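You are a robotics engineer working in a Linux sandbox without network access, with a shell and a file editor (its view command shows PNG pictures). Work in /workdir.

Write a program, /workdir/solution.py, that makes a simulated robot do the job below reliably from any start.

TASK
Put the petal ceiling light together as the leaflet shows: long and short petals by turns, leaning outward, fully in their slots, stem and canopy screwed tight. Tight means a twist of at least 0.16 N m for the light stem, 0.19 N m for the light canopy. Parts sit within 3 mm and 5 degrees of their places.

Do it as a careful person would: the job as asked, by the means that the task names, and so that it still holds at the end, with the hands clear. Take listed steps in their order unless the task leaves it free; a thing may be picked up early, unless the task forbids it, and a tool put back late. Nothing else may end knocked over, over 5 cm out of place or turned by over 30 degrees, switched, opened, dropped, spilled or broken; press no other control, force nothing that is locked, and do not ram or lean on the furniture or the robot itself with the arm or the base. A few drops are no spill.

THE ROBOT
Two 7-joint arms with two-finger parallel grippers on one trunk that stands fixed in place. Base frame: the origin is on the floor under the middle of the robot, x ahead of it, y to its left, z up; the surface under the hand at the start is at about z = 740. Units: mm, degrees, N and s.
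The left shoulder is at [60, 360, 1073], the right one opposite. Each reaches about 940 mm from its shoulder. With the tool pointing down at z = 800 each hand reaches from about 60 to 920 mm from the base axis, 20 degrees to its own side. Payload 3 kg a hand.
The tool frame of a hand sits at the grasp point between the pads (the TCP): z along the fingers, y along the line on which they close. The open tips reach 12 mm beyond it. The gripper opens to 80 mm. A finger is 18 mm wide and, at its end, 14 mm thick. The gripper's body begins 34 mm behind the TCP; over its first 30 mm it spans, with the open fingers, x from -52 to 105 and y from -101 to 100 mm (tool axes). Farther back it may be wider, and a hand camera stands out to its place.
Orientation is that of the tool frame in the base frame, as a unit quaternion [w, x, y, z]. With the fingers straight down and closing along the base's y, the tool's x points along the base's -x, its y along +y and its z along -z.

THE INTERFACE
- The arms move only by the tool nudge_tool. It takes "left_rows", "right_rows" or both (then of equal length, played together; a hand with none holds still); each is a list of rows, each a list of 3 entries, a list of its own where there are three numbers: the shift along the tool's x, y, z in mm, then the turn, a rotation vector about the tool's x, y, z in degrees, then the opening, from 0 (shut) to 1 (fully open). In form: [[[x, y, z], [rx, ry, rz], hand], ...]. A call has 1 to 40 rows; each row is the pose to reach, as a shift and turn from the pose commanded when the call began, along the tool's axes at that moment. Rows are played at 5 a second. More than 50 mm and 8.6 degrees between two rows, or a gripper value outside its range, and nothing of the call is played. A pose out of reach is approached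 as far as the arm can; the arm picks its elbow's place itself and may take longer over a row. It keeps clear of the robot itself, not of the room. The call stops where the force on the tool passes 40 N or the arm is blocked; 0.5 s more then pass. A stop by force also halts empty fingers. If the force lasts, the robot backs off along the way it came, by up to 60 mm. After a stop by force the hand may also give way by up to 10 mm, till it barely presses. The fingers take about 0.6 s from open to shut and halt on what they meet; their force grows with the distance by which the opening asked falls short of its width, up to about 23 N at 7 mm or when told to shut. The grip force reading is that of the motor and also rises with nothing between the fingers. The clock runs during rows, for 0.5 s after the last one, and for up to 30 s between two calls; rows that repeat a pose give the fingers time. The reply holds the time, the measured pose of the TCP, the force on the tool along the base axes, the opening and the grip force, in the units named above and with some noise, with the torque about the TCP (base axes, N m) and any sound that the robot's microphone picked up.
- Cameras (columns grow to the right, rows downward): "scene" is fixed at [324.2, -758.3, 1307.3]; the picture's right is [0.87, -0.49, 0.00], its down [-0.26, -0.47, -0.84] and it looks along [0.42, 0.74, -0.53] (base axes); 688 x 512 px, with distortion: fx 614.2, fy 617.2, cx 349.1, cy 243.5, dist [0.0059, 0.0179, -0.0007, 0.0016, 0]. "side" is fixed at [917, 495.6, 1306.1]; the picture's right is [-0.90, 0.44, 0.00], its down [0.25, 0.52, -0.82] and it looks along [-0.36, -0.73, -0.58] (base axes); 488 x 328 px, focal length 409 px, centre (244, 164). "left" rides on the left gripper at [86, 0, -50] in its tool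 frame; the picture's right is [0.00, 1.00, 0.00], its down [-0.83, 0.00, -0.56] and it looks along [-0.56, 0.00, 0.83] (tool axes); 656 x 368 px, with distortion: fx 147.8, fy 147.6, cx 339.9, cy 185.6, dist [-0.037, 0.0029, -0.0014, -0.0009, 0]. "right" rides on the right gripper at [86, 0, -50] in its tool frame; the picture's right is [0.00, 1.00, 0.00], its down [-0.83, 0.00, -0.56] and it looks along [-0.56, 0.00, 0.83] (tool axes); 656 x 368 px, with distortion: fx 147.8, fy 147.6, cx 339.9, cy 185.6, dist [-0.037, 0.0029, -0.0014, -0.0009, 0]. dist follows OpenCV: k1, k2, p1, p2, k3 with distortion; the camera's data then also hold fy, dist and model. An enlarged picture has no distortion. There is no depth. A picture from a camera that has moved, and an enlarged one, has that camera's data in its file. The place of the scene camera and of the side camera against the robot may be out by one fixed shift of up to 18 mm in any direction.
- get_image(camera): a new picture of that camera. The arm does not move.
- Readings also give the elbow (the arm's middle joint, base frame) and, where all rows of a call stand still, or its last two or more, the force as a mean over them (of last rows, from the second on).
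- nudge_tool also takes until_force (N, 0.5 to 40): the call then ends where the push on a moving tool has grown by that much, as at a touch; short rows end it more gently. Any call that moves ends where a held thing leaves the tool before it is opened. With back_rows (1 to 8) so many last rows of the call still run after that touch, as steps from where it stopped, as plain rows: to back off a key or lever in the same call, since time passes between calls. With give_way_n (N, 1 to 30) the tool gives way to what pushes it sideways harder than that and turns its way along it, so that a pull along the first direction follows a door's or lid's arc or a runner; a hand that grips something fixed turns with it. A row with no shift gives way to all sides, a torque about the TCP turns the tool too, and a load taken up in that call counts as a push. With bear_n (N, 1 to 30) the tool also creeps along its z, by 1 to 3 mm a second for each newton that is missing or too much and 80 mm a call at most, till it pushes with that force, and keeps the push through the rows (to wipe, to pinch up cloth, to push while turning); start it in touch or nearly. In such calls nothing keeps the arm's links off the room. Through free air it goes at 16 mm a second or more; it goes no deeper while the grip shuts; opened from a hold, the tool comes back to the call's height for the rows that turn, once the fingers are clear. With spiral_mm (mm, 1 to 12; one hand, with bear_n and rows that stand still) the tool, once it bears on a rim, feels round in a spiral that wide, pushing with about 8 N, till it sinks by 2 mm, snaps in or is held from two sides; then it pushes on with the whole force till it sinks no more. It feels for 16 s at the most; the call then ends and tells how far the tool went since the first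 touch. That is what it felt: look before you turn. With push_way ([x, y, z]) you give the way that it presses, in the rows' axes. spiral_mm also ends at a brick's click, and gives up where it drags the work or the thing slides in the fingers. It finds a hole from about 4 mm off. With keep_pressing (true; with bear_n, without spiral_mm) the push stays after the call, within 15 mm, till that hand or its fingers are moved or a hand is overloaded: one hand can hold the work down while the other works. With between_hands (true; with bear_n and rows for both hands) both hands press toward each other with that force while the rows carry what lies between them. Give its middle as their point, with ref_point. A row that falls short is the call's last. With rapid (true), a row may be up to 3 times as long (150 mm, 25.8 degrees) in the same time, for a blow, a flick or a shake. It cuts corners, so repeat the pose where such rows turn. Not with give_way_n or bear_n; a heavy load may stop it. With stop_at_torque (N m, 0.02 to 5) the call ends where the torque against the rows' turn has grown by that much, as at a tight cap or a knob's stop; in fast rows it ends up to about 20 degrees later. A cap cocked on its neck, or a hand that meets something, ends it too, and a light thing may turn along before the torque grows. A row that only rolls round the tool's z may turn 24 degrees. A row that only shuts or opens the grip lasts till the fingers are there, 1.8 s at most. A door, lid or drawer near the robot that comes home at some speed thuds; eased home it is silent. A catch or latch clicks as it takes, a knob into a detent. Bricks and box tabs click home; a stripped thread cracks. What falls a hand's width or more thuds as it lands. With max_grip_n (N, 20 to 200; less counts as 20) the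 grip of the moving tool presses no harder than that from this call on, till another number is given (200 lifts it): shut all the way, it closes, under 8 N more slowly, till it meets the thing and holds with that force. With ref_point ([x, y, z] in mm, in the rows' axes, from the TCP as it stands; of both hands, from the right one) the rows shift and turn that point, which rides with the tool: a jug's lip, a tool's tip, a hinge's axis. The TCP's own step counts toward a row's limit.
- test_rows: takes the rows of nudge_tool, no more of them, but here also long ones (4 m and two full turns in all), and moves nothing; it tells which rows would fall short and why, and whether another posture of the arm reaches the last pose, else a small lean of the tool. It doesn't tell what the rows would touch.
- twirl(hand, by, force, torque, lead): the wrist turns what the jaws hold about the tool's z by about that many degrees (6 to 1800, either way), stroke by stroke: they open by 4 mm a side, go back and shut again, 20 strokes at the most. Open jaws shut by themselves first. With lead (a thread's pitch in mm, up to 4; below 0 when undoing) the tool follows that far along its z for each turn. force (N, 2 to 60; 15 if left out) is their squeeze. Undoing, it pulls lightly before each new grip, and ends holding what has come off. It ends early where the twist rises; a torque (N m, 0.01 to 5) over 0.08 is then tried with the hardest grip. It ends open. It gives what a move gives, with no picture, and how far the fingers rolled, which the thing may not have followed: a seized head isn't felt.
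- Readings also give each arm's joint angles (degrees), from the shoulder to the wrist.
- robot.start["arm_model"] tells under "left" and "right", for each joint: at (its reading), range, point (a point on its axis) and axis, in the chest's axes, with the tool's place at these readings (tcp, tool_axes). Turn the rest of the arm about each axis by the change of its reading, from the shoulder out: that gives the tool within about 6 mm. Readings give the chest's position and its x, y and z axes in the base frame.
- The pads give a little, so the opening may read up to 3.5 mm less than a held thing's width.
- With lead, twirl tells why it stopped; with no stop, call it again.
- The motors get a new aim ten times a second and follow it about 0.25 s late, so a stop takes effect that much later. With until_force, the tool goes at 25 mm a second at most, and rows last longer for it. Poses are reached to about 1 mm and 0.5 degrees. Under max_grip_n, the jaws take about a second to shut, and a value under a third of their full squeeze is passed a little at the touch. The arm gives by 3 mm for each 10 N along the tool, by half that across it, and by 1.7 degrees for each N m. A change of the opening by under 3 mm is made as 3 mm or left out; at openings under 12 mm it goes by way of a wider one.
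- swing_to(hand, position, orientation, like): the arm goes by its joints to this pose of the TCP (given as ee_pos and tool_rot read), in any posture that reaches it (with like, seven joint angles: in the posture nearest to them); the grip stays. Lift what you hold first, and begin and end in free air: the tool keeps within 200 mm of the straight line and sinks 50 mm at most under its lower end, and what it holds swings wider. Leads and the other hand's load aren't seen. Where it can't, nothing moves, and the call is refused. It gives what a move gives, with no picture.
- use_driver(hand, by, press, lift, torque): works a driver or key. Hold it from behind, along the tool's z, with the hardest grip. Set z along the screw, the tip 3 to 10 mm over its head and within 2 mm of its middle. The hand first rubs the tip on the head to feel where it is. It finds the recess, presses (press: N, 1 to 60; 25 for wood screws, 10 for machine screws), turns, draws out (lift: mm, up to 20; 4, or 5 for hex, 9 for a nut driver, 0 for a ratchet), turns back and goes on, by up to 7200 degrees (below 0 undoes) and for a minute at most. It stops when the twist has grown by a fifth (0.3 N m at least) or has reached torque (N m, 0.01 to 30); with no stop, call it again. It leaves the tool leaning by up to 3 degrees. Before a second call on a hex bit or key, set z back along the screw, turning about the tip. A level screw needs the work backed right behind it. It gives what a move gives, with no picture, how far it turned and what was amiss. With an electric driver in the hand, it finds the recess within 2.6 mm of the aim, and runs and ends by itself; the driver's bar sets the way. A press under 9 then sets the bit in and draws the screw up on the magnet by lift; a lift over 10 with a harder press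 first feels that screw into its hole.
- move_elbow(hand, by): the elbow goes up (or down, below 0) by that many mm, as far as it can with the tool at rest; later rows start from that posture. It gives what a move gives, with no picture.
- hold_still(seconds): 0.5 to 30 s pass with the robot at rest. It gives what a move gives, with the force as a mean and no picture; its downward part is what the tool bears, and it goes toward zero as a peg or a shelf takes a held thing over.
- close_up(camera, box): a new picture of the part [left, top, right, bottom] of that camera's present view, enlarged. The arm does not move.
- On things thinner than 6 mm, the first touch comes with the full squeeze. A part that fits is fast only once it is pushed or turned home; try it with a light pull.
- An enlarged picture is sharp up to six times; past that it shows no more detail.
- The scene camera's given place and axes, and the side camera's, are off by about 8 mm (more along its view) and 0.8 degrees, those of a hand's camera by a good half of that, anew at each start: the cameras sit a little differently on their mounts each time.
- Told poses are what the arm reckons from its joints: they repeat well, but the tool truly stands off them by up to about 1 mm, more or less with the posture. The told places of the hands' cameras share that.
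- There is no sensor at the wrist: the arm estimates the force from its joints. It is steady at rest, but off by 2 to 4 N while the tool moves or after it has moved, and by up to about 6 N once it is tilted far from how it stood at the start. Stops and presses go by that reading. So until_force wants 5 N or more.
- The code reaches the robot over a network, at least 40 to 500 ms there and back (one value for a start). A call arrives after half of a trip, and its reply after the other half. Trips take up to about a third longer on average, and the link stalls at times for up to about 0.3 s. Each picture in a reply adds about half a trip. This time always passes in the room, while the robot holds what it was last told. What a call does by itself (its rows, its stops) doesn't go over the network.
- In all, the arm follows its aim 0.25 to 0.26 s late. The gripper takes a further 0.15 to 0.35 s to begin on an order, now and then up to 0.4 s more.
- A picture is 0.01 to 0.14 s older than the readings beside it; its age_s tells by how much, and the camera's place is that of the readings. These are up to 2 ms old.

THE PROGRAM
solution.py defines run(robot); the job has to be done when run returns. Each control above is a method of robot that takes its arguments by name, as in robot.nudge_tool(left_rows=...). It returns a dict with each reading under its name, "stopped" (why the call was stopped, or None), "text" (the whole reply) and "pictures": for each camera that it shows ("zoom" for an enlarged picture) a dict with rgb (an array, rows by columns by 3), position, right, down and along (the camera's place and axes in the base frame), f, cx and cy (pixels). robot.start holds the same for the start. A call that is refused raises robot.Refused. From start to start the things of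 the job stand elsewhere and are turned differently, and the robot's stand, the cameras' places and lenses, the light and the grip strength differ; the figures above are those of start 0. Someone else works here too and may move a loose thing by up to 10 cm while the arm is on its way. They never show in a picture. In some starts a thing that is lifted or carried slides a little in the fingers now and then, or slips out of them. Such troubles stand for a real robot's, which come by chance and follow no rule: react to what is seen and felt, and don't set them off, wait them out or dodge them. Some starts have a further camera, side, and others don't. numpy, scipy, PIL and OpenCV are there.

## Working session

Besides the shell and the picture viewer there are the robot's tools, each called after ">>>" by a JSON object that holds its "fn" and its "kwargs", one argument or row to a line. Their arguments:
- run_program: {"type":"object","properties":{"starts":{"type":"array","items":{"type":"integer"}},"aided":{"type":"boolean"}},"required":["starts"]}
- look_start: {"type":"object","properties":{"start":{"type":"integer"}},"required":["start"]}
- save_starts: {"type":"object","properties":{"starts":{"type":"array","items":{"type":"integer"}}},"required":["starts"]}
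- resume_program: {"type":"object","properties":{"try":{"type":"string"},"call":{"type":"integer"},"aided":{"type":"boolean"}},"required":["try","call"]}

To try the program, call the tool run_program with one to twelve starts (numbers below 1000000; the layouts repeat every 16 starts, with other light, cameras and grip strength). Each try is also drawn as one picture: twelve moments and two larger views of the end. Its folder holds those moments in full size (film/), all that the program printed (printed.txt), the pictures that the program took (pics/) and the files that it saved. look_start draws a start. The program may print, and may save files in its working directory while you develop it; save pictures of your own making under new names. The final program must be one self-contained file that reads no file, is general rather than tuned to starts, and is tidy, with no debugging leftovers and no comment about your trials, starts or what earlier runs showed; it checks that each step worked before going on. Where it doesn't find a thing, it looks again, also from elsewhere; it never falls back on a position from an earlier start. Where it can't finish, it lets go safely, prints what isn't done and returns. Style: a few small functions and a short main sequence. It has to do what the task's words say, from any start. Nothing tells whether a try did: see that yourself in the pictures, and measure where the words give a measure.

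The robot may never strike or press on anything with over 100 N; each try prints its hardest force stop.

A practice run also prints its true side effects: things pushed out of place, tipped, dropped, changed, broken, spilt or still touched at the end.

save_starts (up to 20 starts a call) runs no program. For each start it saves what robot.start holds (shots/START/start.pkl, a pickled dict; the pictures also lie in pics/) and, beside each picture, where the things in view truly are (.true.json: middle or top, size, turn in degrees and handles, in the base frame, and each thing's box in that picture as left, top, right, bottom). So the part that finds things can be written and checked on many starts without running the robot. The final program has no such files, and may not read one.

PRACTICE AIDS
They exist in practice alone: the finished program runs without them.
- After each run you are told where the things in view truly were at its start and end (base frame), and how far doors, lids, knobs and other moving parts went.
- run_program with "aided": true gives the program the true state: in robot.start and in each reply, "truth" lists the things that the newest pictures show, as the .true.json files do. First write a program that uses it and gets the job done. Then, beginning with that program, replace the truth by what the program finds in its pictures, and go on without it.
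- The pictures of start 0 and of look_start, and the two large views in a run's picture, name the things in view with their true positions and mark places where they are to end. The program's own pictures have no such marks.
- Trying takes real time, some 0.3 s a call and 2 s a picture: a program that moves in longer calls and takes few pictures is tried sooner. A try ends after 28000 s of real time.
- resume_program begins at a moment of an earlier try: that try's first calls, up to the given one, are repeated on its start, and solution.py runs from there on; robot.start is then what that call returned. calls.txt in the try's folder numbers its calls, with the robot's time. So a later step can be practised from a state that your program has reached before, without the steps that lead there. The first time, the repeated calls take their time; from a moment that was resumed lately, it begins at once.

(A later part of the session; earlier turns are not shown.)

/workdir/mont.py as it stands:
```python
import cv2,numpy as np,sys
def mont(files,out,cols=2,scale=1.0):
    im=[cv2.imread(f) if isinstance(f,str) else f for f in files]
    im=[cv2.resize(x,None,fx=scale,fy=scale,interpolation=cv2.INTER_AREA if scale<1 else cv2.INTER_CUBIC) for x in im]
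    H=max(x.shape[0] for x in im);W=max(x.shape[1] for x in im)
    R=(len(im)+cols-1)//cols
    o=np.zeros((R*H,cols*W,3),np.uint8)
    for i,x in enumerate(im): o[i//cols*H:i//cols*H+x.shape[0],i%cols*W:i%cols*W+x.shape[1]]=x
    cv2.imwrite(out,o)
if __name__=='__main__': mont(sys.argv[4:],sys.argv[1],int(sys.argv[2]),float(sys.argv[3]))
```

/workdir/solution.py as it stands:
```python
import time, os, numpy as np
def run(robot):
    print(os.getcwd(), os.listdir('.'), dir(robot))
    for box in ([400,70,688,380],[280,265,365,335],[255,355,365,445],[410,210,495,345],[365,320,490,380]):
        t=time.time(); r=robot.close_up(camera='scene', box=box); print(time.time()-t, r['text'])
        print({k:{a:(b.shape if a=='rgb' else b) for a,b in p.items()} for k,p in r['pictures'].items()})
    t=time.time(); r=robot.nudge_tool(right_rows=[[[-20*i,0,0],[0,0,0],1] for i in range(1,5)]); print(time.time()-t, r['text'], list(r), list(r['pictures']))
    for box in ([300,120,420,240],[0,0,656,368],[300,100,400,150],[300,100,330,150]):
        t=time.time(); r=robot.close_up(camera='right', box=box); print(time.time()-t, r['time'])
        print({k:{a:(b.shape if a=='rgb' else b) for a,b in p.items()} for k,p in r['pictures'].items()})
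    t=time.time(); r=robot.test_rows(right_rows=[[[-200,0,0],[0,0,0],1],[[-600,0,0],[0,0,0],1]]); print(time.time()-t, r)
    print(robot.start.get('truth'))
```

View /workdir/v/a.png

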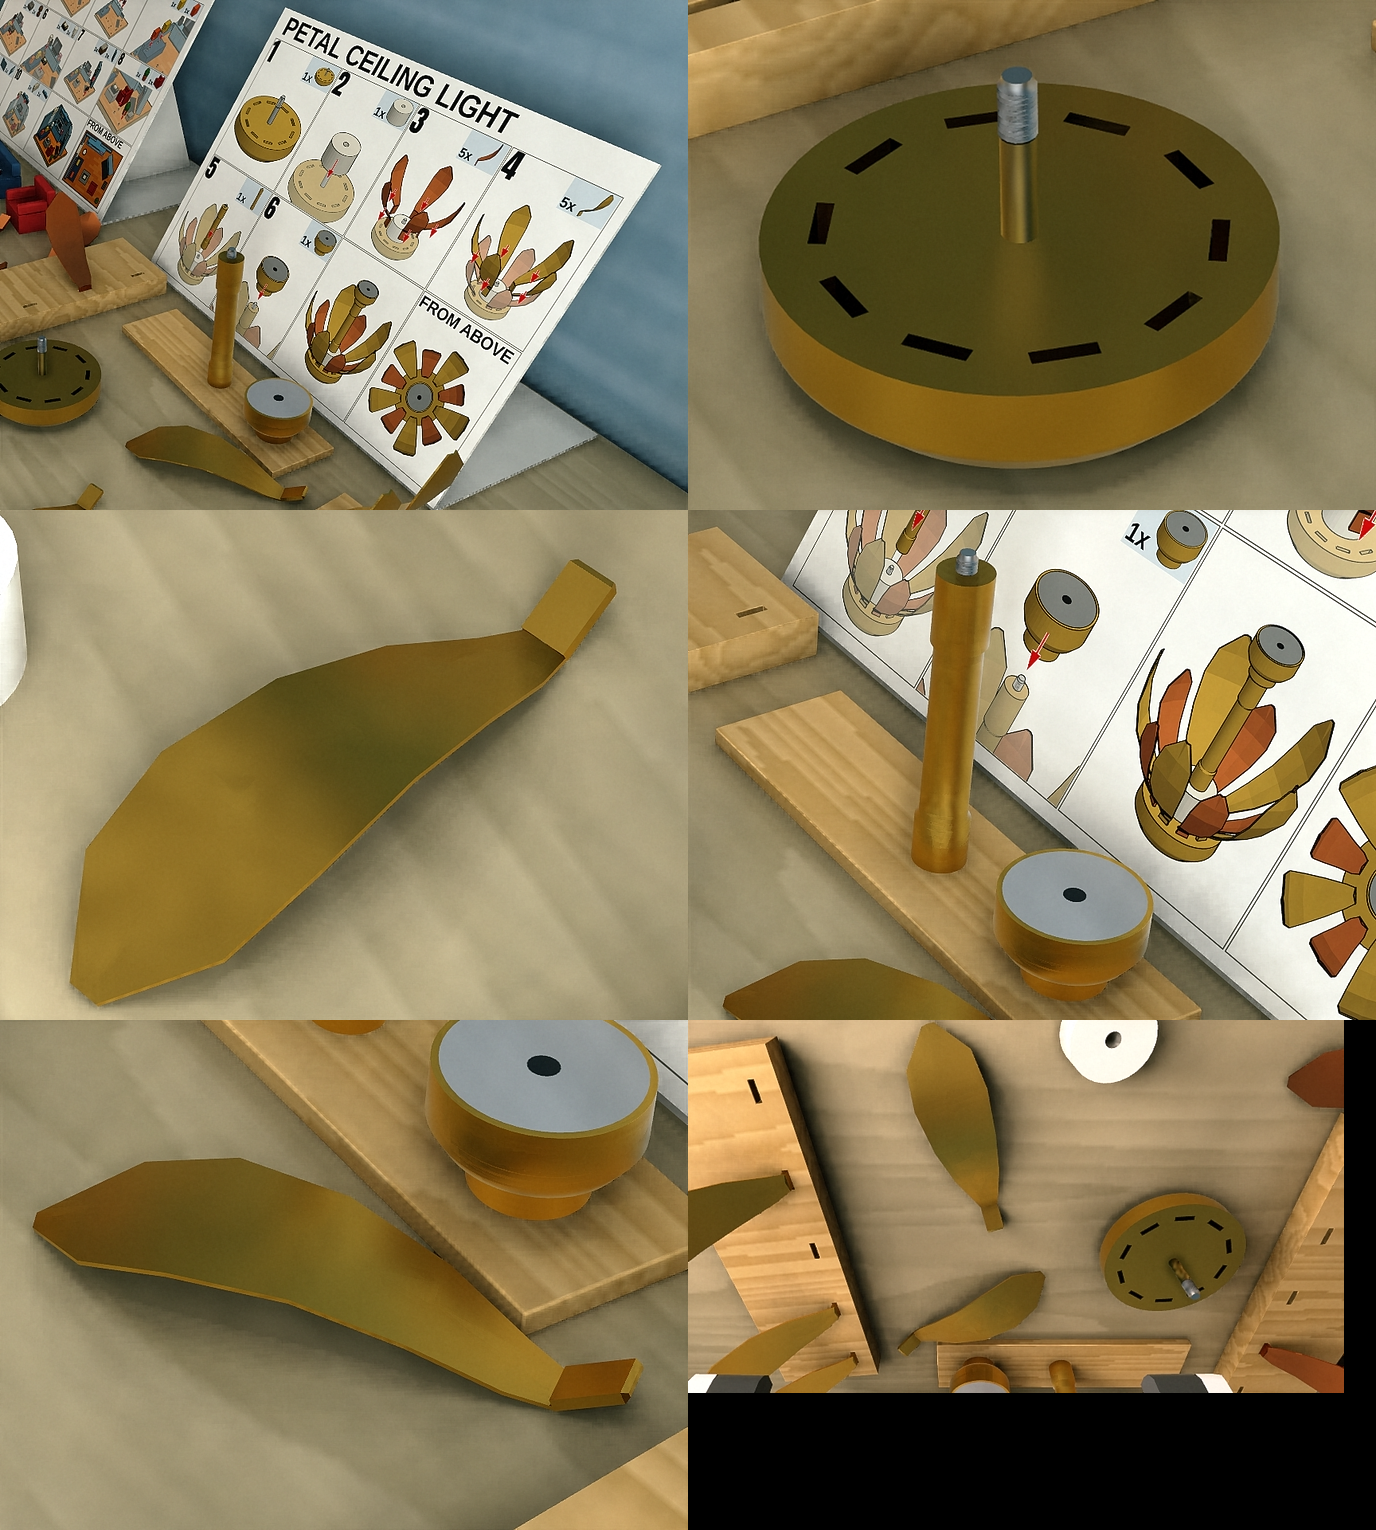

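```bash
mkdir -p /workdir/dev; cd /workdir; cat > dev/lib0.py <<'E'
import time, pickle, numpy as np, cv2
from scipy.spatial.transform import Rotation as Rot
def rv(v): return Rot.from_rotvec(np.radians(v)).as_matrix()
def T(p=(0,0,0),R=None):
    M=np.eye(4); M[:3,3]=p
    if R is not None: M[:3,:3]=R
    return M
def inv(M): return T(-M[:3,:3].T@M[:3,3],M[:3,:3].T)
def unit(v): v=np.asarray(v,float); return v/np.linalg.norm(v)
DOWN=np.diag([-1.,1,-1])
def down(yaw=0,pitch=0,roll=0): return rv([0,0,yaw])@rv([0,-pitch,0])@rv([roll,0,0])@DOWN
MOUNT=T([86,0,-50],np.array([[0,1,0],[-0.8275,0,-0.5614],[-0.5614,0,0.8275]]).T)
def cam_T(p): return T(p['position'],np.array([p['right'],p['down'],p['along']]).T)
class Rig:
    def __init__(s,robot):
        s.robot=robot; s.r=robot.start; s.open={h:min(1,s.r[h+'_finger_gap']/79.9) for h in('left','right')}; s.log=[]; s.truth=s.r.get('truth')
    def call(s,name,**k):
        r=getattr(s.robot,name)(**k)
        if 'left_ee_pos' in r: s.r=r
        if r.get('truth'): s.truth=r['truth']
        if r.get('stopped'): print('STOP',name,r['stopped'])
        return r
    def pose(s,h):
        q=s.r[h+'_tool_rot']; return T(s.r[h+'_ee_pos'],Rot.from_quat([*q[1:],q[0]]).as_matrix())
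    def rows(s,h,goal,step=40,turn=7.5,opening=None):
        D=inv(s.pose(h))@goal; w=np.degrees(Rot.from_matrix(D[:3,:3]).as_rotvec())
        n=int(max(1,np.ceil(np.linalg.norm(D[:3,3])/step),np.ceil(np.linalg.norm(w)/turn)))
        o=s.open[h] if opening is None else opening; s.open[h]=o
        return [[(D[:3,3]*i/n).tolist(),(w*i/n).tolist(),o] for i in range(1,n+1)]
    def move(s,h,goal,step=40,turn=7.5,opening=None,**k):
        rows=s.rows(h,goal,step,turn,opening)
        while len(rows)>39:
            s.call('nudge_tool',**{h+'_rows':rows[:39]},**k); rows=s.rows(h,goal,step,turn,opening)
        r=s.call('nudge_tool',**{h+'_rows':rows+rows[-1:]},**k)
        e=inv(s.pose(h))@goal
        if np.linalg.norm(e[:3,3])>3: print('short',h,e[:3,3].round(1),r['text'].split('chest axes')[-1][50:], r['text'].split('time:')[0])
        return r
    def grip(s,h,o,**k):
        s.open[h]=o; return s.call('nudge_tool',**{h+'_rows':[[[0,0,0],[0,0,0],o]]*3},**k)
    def zoom(s,cam,target,half,tag=''):
        p0=s.robot.start['pictures'][cam]
        if cam in('left','right'): C=s.pose(cam)@MOUNT
        else: C=cam_T(p0)
        x=(inv(C)@[*target,1])[:3]; H,W=p0['rgb'].shape[:2]
        c=x[:2]/x[2]; r2=c@c; d=p0.get('dist',[0]*5)
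        u=c*(1+d[0]*r2+d[1]*r2*r2)*p0['f']+[p0['cx'],p0['cy']]; hh=half/x[2]*p0['f']
        hw=hh*W/H
        box=[max(0,u[0]-hw),max(0,u[1]-hh),min(W,u[0]+hw),min(H,u[1]+hh)]
        return s.box(cam,box,tag)
    def box(s,cam,box,tag=''):
        r=s.call('close_up',camera=cam,box=[int(round(b)) for b in box]); p=dict(r['pictures']['zoom'],cam=cam,tag=tag,box=box,tools={h:s.pose(h) for h in('left','right')},gaps={h:s.r[h+'_finger_gap'] for h in('left','right')},joints={h:s.r[h+'_joint angles'] for h in('left','right')},truth=r.get('truth'))
        s.log.append(p); return p
    def image(s,cam,tag=''):
        r=s.call('get_image',camera=cam); p=dict(r['pictures'][cam],cam=cam,tag=tag,tools={h:s.pose(h) for h in('left','right')},gaps={h:s.r[h+'_finger_gap'] for h in('left','right')},truth=r.get('truth')); s.log.append(p); return p
    def look(s,h,target,dist,yaw,pitch,roll=0):
        R=down(yaw,pitch,roll); C=T((0,0,0),R)@MOUNT
        return s.move(h,T(np.array(target)-C[:3,2]*dist-C[:3,3],R))
    def save(s): pickle.dump(s.log,open('log.pkl','wb'))
def thing(truth,name,near=None):
    c=[t for t in truth if name in t['name']]
    return min(c,key=lambda t:np.linalg.norm(np.array(t['centre'][:2])-near)) if near is not None else c[0]
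E
cat > dev/e1.py <<'E'
def run(robot):
    g=Rig(robot)
    try:
        hub=np.array([644,-115,765.])
        g.move('left',T([450,400,1100],down()))
        for yaw,pitch,roll,d in[(0,0,0,230),(0,-25,0,240),(60,-10,0,230),(100,0,0,230),(30,15,0,260),(-50,0,0,230),(-100,-10,0,240),(0,-10,25,240),(0,-10,-25,240)]:
            g.look('right',hub,d,yaw,pitch,roll); g.zoom('right',hub,58,'hub')
        g.move('right',T([480,-250,950],down()))
        for name,c,hs in(('long',[551,-275,746.],80),('short',[503,-10,746.],60)):
            for yaw,pitch,roll,d in[(0,0,0,230),(0,-30,0,230),(80,0,0,230),(0,20,0,230),(-80,0,0,230)]:
                g.look('right',c,d,yaw,pitch,roll); g.zoom('right',c,hs,name)
        for yaw,pitch,roll,d in[(0,10,0,260),(0,30,0,260),(40,20,0,260)]:
            c=[790,-180,817];g.look('right',c,d,yaw,pitch,roll); g.zoom('right',c,85,'stem'); g.zoom('right',[790,-260,766],40,'canopy')
        c=[482,-194,755]
        g.move('right',T([480,-250,950],down()))
        for yaw,pitch,roll,d in[(0,-30,0,190),(0,10,0,190)]:
            g.look('right',c,d,yaw,pitch,roll); g.zoom('right',c,30,'ring')
        # the hand seen by the fixed camera
        for yaw in (-119,-29,61,151):
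            P=[520,-330,980]
            g.move('right',T(P,down(0))); 
            if yaw>100: yaw-=360; g.move('right',T(P,down(-100)))
            g.move('right',T(P,down(yaw,0))); g.zoom('scene',np.array(P)+[0,0,80],150,'hand')
    finally: g.save()
E
cat > b.sh <<'E'
#!/bin/bash
cat dev/lib0.py dev/$1.py > solution.py
E
chmod +x b.sh; ./b.sh e1
```

```text
(no output)
```

>>> {"fn": "run_program", "kwargs": {
  "starts": [0]
}}

```text
start 0: the program ran to its end; ended at 117 s after 67 calls; force stops 0; side effects: none; picture: runs/003_start0/film.png
truly, at the start (base frame, mm): ceiling light hub middle [644.0, -115.0, 772.0], turned 76.0 degrees; long brass petal middle [551.0, -275.0, 746.0], turned -162.0 degrees; long brass petal middle [579.0, -434.0, 813.0], turned -83.0 degrees; long brass petal middle [721.0, -270.0, 746.0], turned 125.0 degrees; long brass petal middle [702.0, -419.0, 813.0], turned -83.0 degrees; long brass petal middle [763.0, -412.0, 813.0], turned -83.0 degrees; short copper petal middle [798.0, 116.0, 751.0], turned 39.0 degrees; short copper petal middle [747.0, 22.0, 797.0], turned 90.0 degrees; short copper petal middle [702.0, 172.0, 746.0], turned -155.0 degrees; short copper petal middle [655.0, 120.0, 746.0], turned 151.0 degrees; short copper petal middle [503.0, -10.0, 746.0], turned -78.0 degrees; opal light ring middle [482.0, -194.0, 755.0], turned 76.0 degrees; light stem middle [790.0, -180.0, 817.0], turned 90.0 degrees; light canopy middle [790.0, -260.0, 766.0], turned 90.0 degrees; miniature lamp middle [635.0, 175.0, 757.0], turned -94.0 degrees; miniature yellow cushion middle [565.0, 275.0, 753.0], turned -91.0 degrees
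truly, at the end (base frame, mm): ceiling light hub middle [644.0, -115.0, 772.0], turned 76.0 degrees; long brass petal middle [551.0, -275.0, 746.0], turned -162.0 degrees; long brass petal middle [579.0, -434.0, 813.0], turned -83.0 degrees; long brass petal middle [721.0, -270.0, 746.0], turned 125.0 degrees; long brass petal middle [702.0, -419.0, 813.0], turned -83.0 degrees; long brass petal middle [763.0, -412.0, 813.0], turned -83.0 degrees; short copper petal middle [798.0, 116.0, 751.0], turned 39.0 degrees; short copper petal middle [747.0, 22.0, 797.0], turned 90.0 degrees; short copper petal middle [702.0, 172.0, 746.0], turned -155.0 degrees; short copper petal middle [655.0, 120.0, 746.0], turned 151.0 degrees; short copper petal middle [503.0, -10.0, 746.0], turned -78.0 degrees; opal light ring middle [482.0, -194.0, 755.0], turned 76.0 degrees; light stem middle [790.0, -180.0, 817.0], turned 90.0 degrees; light canopy middle [790.0, -260.0, 766.0], turned 90.0 degrees; brass petal block middle [639.0, -419.0, 751.0], turned -83.0 degrees; miniature orange cushion middle [555.0, 350.0, 753.0], turned -92.0 degrees
```

```bash
cd /workdir; cat runs/003_start0/printed.txt; python3 -c "
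import pickle;from mont import mont
L=pickle.load(open('runs/003_start0/log.pkl','rb'))
for i,p in enumerate(L): print(i,p['tag'],p['f'],p['cx'],p['cy'],p['box'],p['rgb'].shape)
mont([p['rgb'][...,::-1] for p in L[:19]],'v/a.png',4,0.7)
mont([p['rgb'][...,::-1] for p in L[19:]],'v/b.png',3,0.9)
"
```

```text
0 hub 721.2 329.3 184.1 [np.float64(273.4474596039085), np.float64(148.60291401258576), np.float64(406.4986258149233), np.float64(223.24137310656965)] (373, 656, 3)
1 hub 755.7 324.3 186.7 [np.float64(276.9130375780904), np.float64(149.60668429083825), np.float64(404.1321488550114), np.float64(220.97350281203785)] (373, 656, 3)
2 hub 721.2 329.3 184.1 [np.float64(273.30024104659094), np.float64(148.61356429099422), np.float64(405.8322258922052), np.float64(222.96077530194853)] (373, 656, 3)
3 hub 720.7 324.4 186.4 [np.float64(274.0795893350163), np.float64(147.93561054312065), np.float64(407.1241049313048), np.float64(222.5703388044532)] (373, 656, 3)
4 hub 821.6 330.0 183.8 [np.float64(280.73560482783745), np.float64(152.83895077231432), np.float64(398.0262885763804), np.float64(218.63616360686285)] (373, 656, 3)
5 hub 715.7 326.8 186.4 [np.float64(273.38606517185275), np.float64(148.33014419866458), np.float64(406.6673290122239), np.float64(223.09768245058012)] (373, 656, 3)
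6 hub 749.7 326.9 186.7 [np.float64(276.2676307106009), np.float64(149.8856111764124), np.float64(403.50045349678396), np.float64(221.26012151988095)] (373, 656, 3)
7 hub 755.7 324.3 189.1 [np.float64(276.69742190292146), np.float64(149.31530240613924), np.float64(403.97447522468696), np.float64(220.714625001276)] (373, 656, 3)
8 hub 755.7 324.3 186.7 [np.float64(276.58585450308783), np.float64(149.8958555507785), np.float64(403.85026155168805), np.float64(221.28808389511522)] (373, 656, 3)
9 long 518.9 328.7 182.6 [np.float64(247.73452242094896), np.float64(134.61533706633836), np.float64(431.3636994058574), np.float64(237.6268265944577)] (373, 656, 3)
10 long 522.1 323.1 186.3 [np.float64(249.5307072136585), np.float64(134.160878297099), np.float64(432.3207179175686), np.float64(236.70161600904854)] (373, 656, 3)
11 long 519.2 324.9 186.3 [np.float64(248.8334735197393), np.float64(133.87939430230355), np.float64(432.04093793436675), np.float64(236.65431336416773)] (373, 656, 3)
12 long 519.2 324.9 186.3 [np.float64(248.55727359228), np.float64(134.30519207794723), np.float64(431.5874067878252), np.float64(236.98063265105796)] (373, 656, 3)
13 long 519.2 324.9 182.6 [np.float64(248.8502437276616), np.float64(135.11595001299526), np.float64(431.838905071759), np.float64(237.76812588895234)] (373, 656, 3)
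14 short 699.6 324.4 186.4 [np.float64(271.69640334246924), np.float64(147.19193266165232), np.float64(409.30477484604194), np.float64(224.3868727734126)] (373, 656, 3)
15 short 699.6 329.3 186.4 [np.float64(271.10685628189515), np.float64(147.45821572554468), np.float64(408.39467142793364), np.float64(224.47333153917606)] (373, 656, 3)
16 short 699.6 324.4 186.4 [np.float64(271.54704515885777), np.float64(146.93702502098753), np.float64(409.4545829585074), np.float64(224.29979012810801)] (373, 656, 3)
17 short 699.6 329.3 186.4 [np.float64(270.5318460482076), np.float64(146.96829616543306), np.float64(408.1175161439844), np.float64(224.15050134111277)] (373, 656, 3)
18 short 694.8 327.0 191.3 [np.float64(271.4822266121417), np.float64(146.16791346334955), np.float64(409.2303413831964), np.float64(223.44124613979486)] (373, 656, 3)
19 stem 550.4 328.9 186.3 [np.float64(253.365620334251), np.float64(137.28767167950792), np.float64(426.07815950336243), np.float64(234.17519365242407)] (373, 656, 3)
20 canopy 1351.3 700.8 348.7 [np.float64(264.1995838317665), np.float64(147.98758942843475), np.float64(335.48572034263475), np.float64(187.97737332477547)] (373, 656, 3)
21 stem 553.7 330.9 186.3 [np.float64(253.14651339015265), np.float64(137.08634622409758), np.float64(425.40296008854205), np.float64(233.71801144514532)] (373, 656, 3)
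22 canopy 1275.7 698.3 401.1 [np.float64(260.2287533430895), np.float64(140.48326231820317), np.float64(334.93899915609876), np.float64(182.393888018184)] (373, 656, 3)
23 stem 553.7 327.0 186.3 [np.float64(253.74300337734664), np.float64(137.43492889937707), np.float64(425.84244535556957), np.float64(233.97851830179482)] (373, 656, 3)
24 canopy 1124.8 609.2 510.8 [np.float64(260.9897324050555), np.float64(119.67111402814481), np.float64(345.8725707321362), np.float64(167.28831601650717)] (373, 656, 3)
25 ring 1161.7 330.9 182.7 [np.float64(298.26735908677045), np.float64(162.85509498539662), np.float64(381.399121319677), np.float64(209.4899859941003)] (373, 656, 3)
26 ring 1163.0 330.5 190.8 [np.float64(297.8919773743138), np.float64(161.72878729469204), np.float64(381.2152199063412), np.float64(208.47109408095133)] (373, 656, 3)
27 hand 903.7 412.1 325.4 [np.float64(68.58642882507141), np.float64(20.55467231784334), np.float64(536.8539256814208), np.float64(369.0328095132661)] (510, 688, 3)
28 hand 903.7 412.1 325.4 [np.float64(68.58642882507141), np.float64(20.55467231784334), np.float64(536.8539256814208), np.float64(369.0328095132661)] (510, 688, 3)
29 hand 903.7 412.1 325.4 [np.float64(68.58642882507141), np.float64(20.55467231784334), np.float64(536.8539256814208), np.float64(369.0328095132661)] (510, 688, 3)
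30 hand 903.7 412.1 325.4 [np.float64(68.58642882507141), np.float64(20.55467231784334), np.float64(536.8539256814208), np.float64(369.0328095132661)] (510, 688, 3)
```

View /workdir/v/a.png

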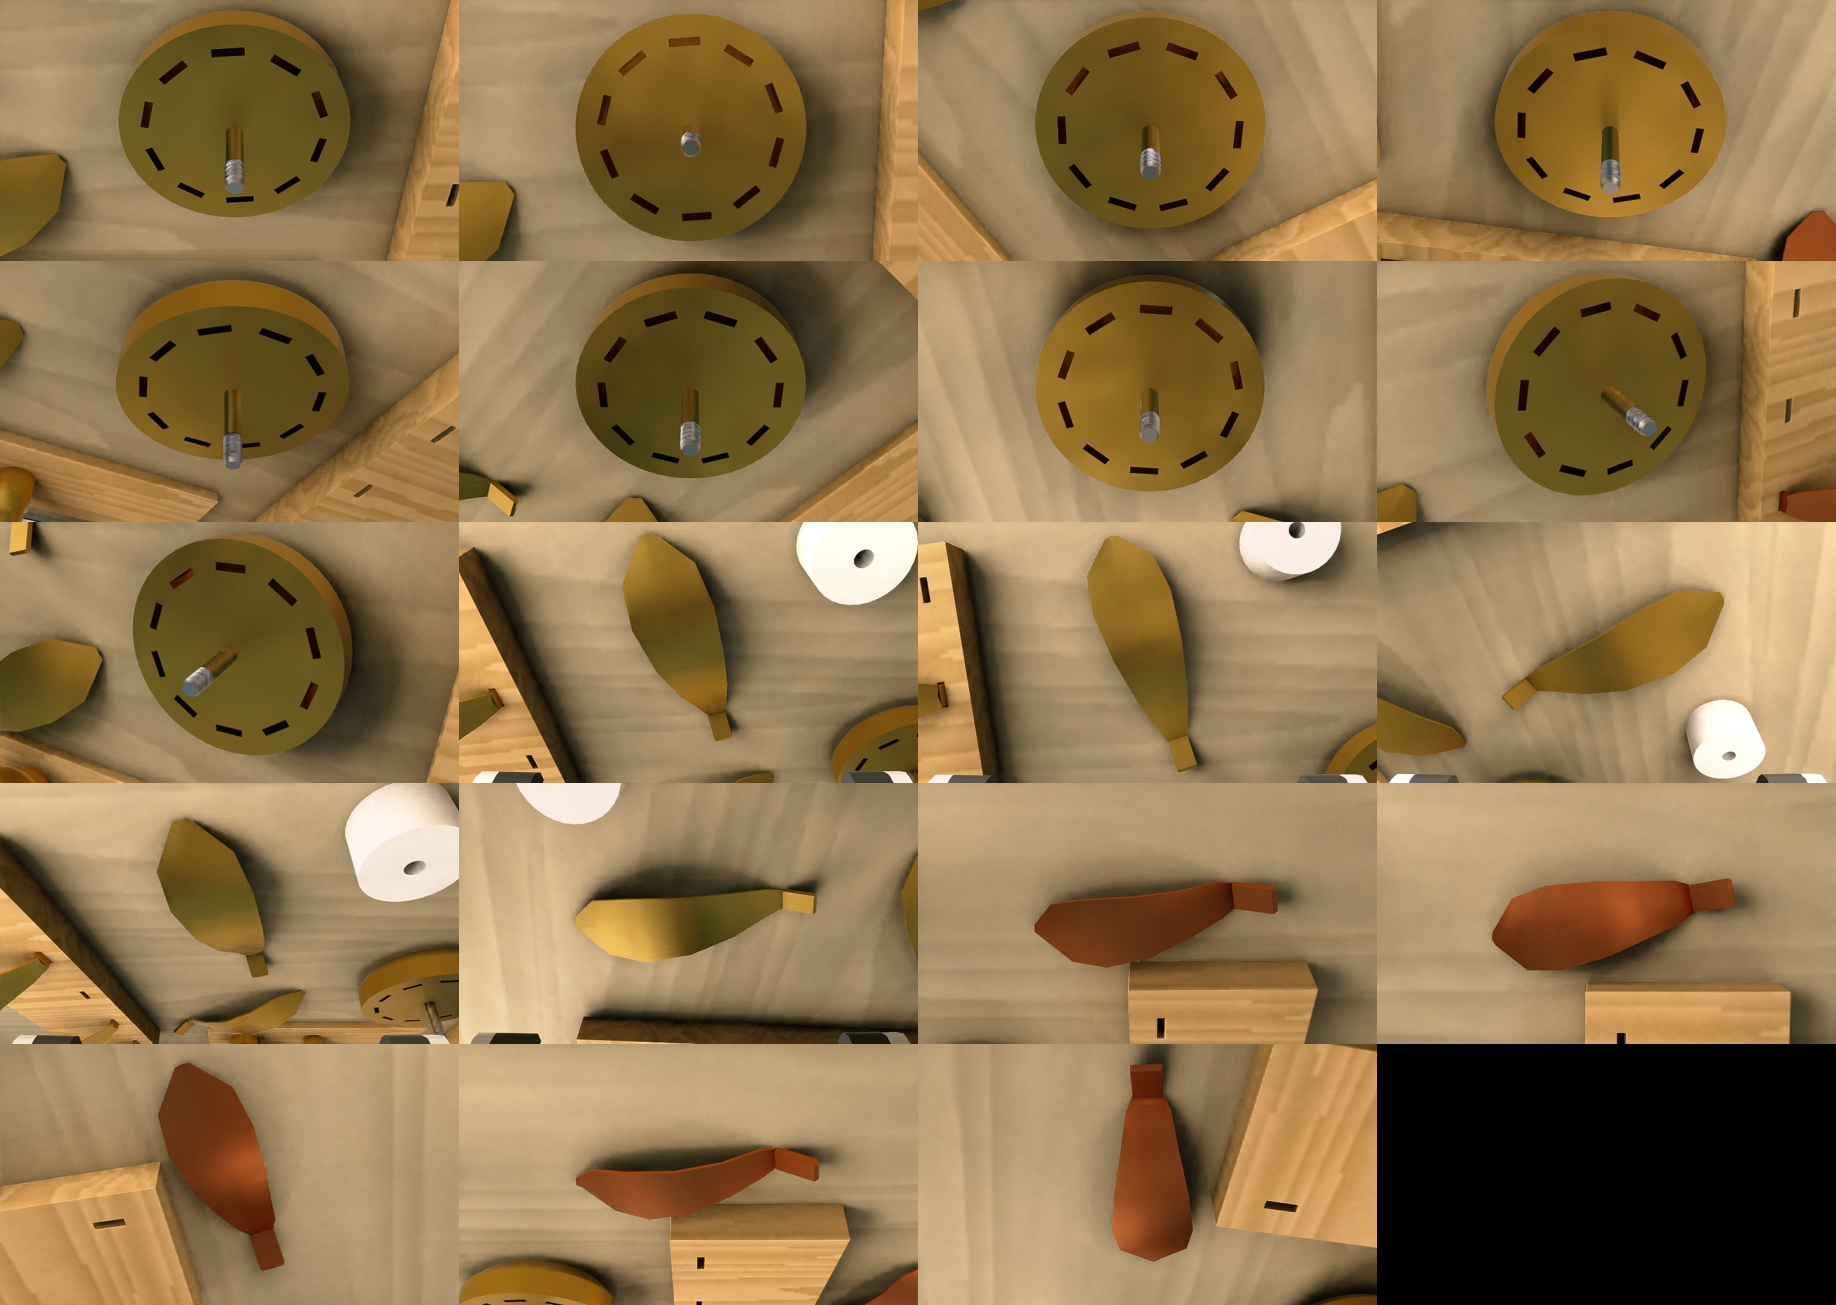

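View /workdir/v/b.png

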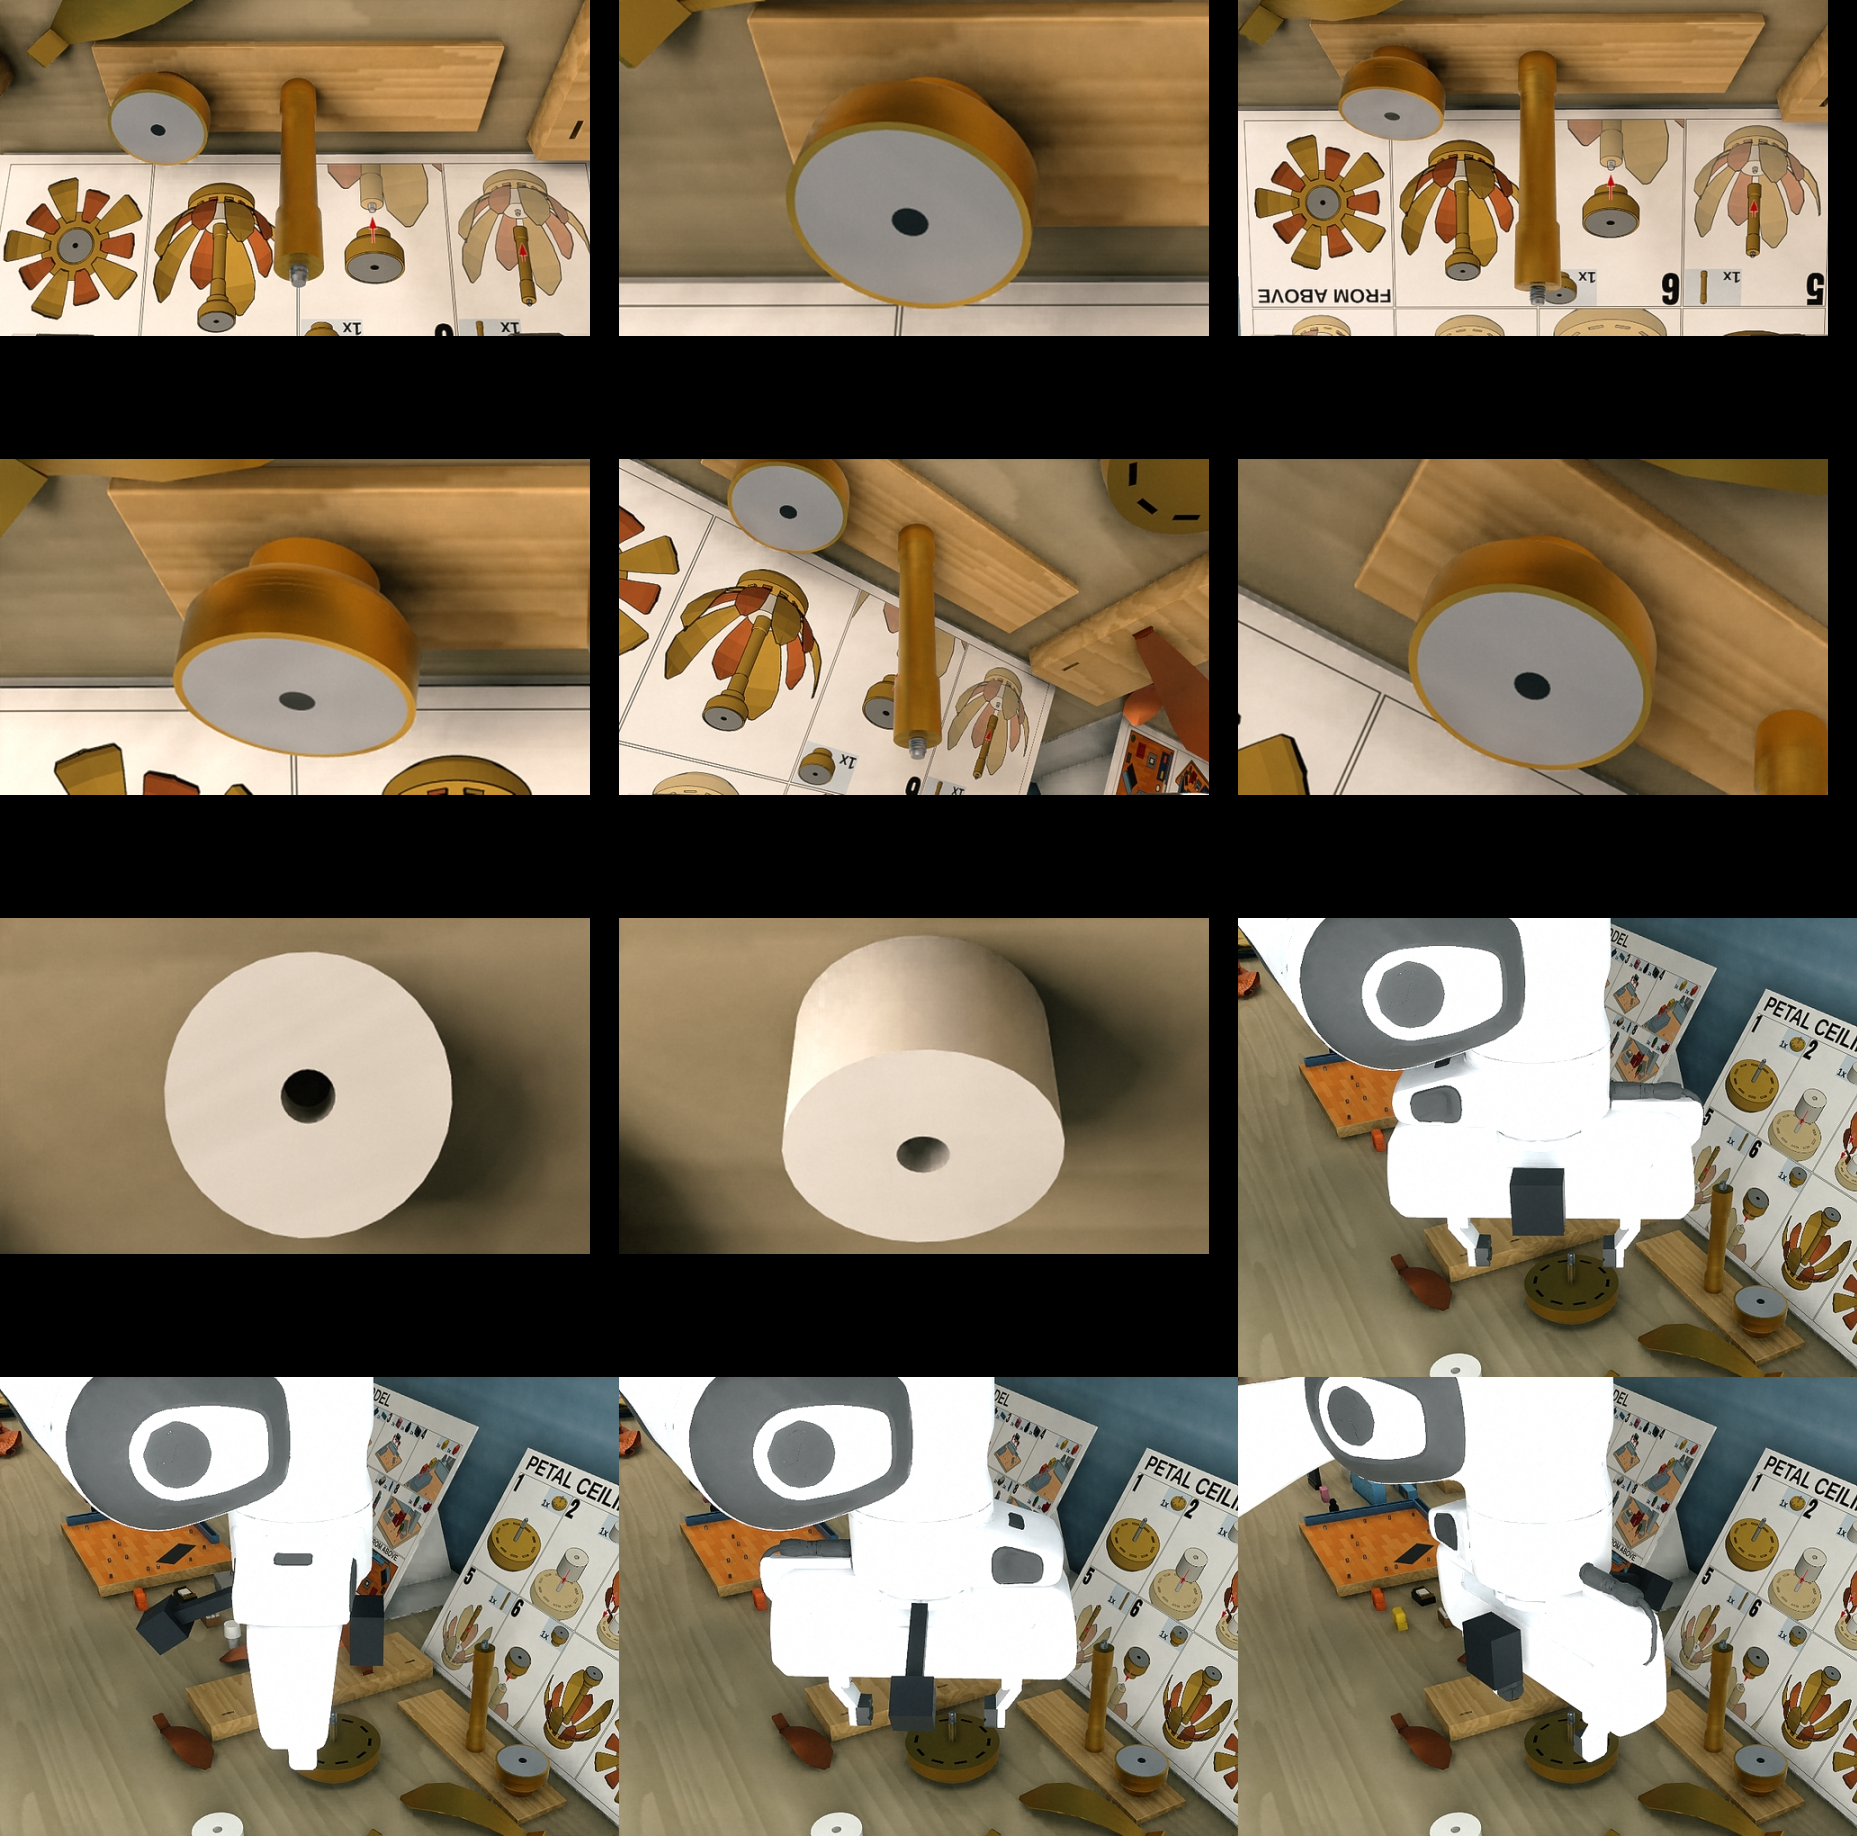

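```bash
cd /workdir; cat > dev/geo.py <<'E'
import sys; sys.path.insert(0,'/workdir'); sys.path.insert(0,'/workdir/dev')
from lib0 import *
from mont import mont
from scipy.optimize import least_squares
def X(v): return T(v[:3],rv(v[3:6]))
def proj(p,P,d=np.zeros(6)):
    C=inv(cam_T(p)@X(d)); q=P@C[:3,:3].T+C[:3,3]
    return q[...,:2]/q[...,2:]*p['f']+[p['cx']+OFF,p['cy']+OFF]
OFF=-0.5
def feat(p):
    if 'F' not in p: p['F']=cv2.GaussianBlur(np.sqrt(p['rgb'].astype(np.float32)),(0,0),0.6)
    return p['F']
def search(p,uv,n,k):
    s=np.arange(-k,k+.01,.5); t=np.stack([-n[:,1],n[:,0]],1); pr=0
    for a in(-1,0,1):
        m=(uv[:,None]+n[:,None]*s[None,:,None]+a*t[:,None]).astype(np.float32)
        pr=pr+cv2.remap(feat(p),m[...,0],m[...,1],cv2.INTER_LINEAR,borderMode=cv2.BORDER_REPLICATE)/3
    g=np.linalg.norm(pr[:,2:]-pr[:,:-2],axis=2); i=np.clip(g.argmax(1),1,g.shape[1]-2); r=np.arange(len(i))
    a,b,c=g[r,i-1],g[r,i],g[r,i+1]; o=np.clip(0.5*(a-c)/(a-2*b+c-1e-9),-1,1)
    return s[i+1]+o*.5,b
def fit(views,model,x,free,ks,cal=lambda x:x[:6],verbose=True):
    x=np.array(x,float)
    for k in ks:
        obs=[]
        for p in views:
            sel=model(x,p,None); P,Q=model(x,p,sel); uv=proj(p,P,cal(x)); t=proj(p,Q,cal(x))-uv; t/=np.linalg.norm(t,axis=1)[:,None]; n=np.stack([t[:,1],-t[:,0]],1)
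            d,w=search(p,uv,n,k); ok=(w>0.25)&(uv>3).all(1)&(uv<np.array(p['rgb'].shape[1::-1])-3).all(1)
            obs.append((p,sel,uv+n*d[:,None],n,ok))
        def res(y):
            z=x.copy(); z[free]=y
            return np.concatenate([(((proj(p,model(z,p,sel)[0],cal(z))-e)*n).sum(1))[ok] for p,sel,e,n,ok in obs])
        r=least_squares(res,x[free],loss='cauchy',f_scale=max(.4,k/6),max_nfev=20); x[free]=r.x
        if verbose: print(k,len(r.fun),np.median(abs(r.fun)).round(3))
    return x
def draw(p,P,d,sc=1):
    im=cv2.resize(p['rgb'][...,::-1],None,fx=sc,fy=sc,interpolation=cv2.INTER_CUBIC)
    for u in proj(p,P,d): cv2.circle(im,tuple(((u+.5)*sc*16-8).astype(int)),10,(255,255,0),-1,cv2.LINE_AA,4)
    return im
E
cat > dev/g1.py <<'E'
from geo import *
np.set_printoptions(precision=2,suppress=True,linewidth=150)
L=pickle.load(open('runs/003_start0/log.pkl','rb')); V=L[:9]
def hub(x,p,sel):
    if sel is None: return 1
    cx,cy,z,yaw,R,r0,w0,t0,r1,w1,t1=x[6:17]; P=[];Q=[]
    for a in np.arange(0,360,6): 
        for l,da in((P,0),(Q,1)): l.append([R*np.cos(np.radians(a+da)),R*np.sin(np.radians(a+da)),0])
    for i in range(10):
        r,w,t=(r0,w0,t0) if i%2 else (r1,w1,t1); M=rv([0,0,36*i])
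        for s in(-1,1):
            for u in(-.35,-.12,.12,.35): P.append(M@[r+s*t/2,u*w,0]);Q.append(M@[r+s*t/2,u*w+1,0])
            P.append(M@[r,s*w/2,0]);Q.append(M@[r+1,s*w/2,0])
    M=rv([0,0,yaw]); return np.array(P)@M.T+[cx,cy,z],np.array(Q)@M.T+[cx,cy,z]
# slots first, by blobs
obs=[]
for p in V:
    g=p['rgb'][...,1]; n,lab,st,c=cv2.connectedComponentsWithStats((g<35).astype(np.uint8)); obs.append(c[(st[:,4]>120)&(st[:,4]<900)])
def slots(x): a=np.radians(x[9]+36*np.arange(10)); return np.c_[x[6]+x[10]*np.cos(a),x[7]+x[10]*np.sin(a),x[8]+0*a]
def res(x): return np.concatenate([np.linalg.norm(o[:,None]-proj(p,slots(x),x[:6])[None],axis=2).min(1) for p,o in zip(V,obs)]+[x[:3]/50,[x[10]-40]])
best=min((least_squares(res,[0,0,0,0,0,0,644,-115,764,y,40],loss='cauchy',f_scale=5) for y in(76,94)),key=lambda r:r.cost)
print(best.x,np.median(best.fun))
x=np.r_[best.x[:10],52,40,14,4,40,14,4]
x=fit(V,hub,x,list(range(17)),[4,3,2,2]); print(x)
np.save('dev/cal0.npy',x)
mont([draw(p,hub(x,p,1)[0],x[:6],2)[:,280:-280] for p in V[:4]],'v/a.png',2)
E
python3 dev/g1.py
```

```text
[   0.88   -0.83    0.05    0.23   -0.54    0.36  642.55 -115.26  765.38   75.58   40.22] 0.534573121810248
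4 1429 0.193
3 1430 0.187
2 1429 0.18
2 1429 0.183
[   0.03   -0.64    1.44    0.27   -0.33    0.12  642.58 -115.22  765.42   75.87   51.95   39.97   13.58    3.48   39.97   13.59    3.48]
```

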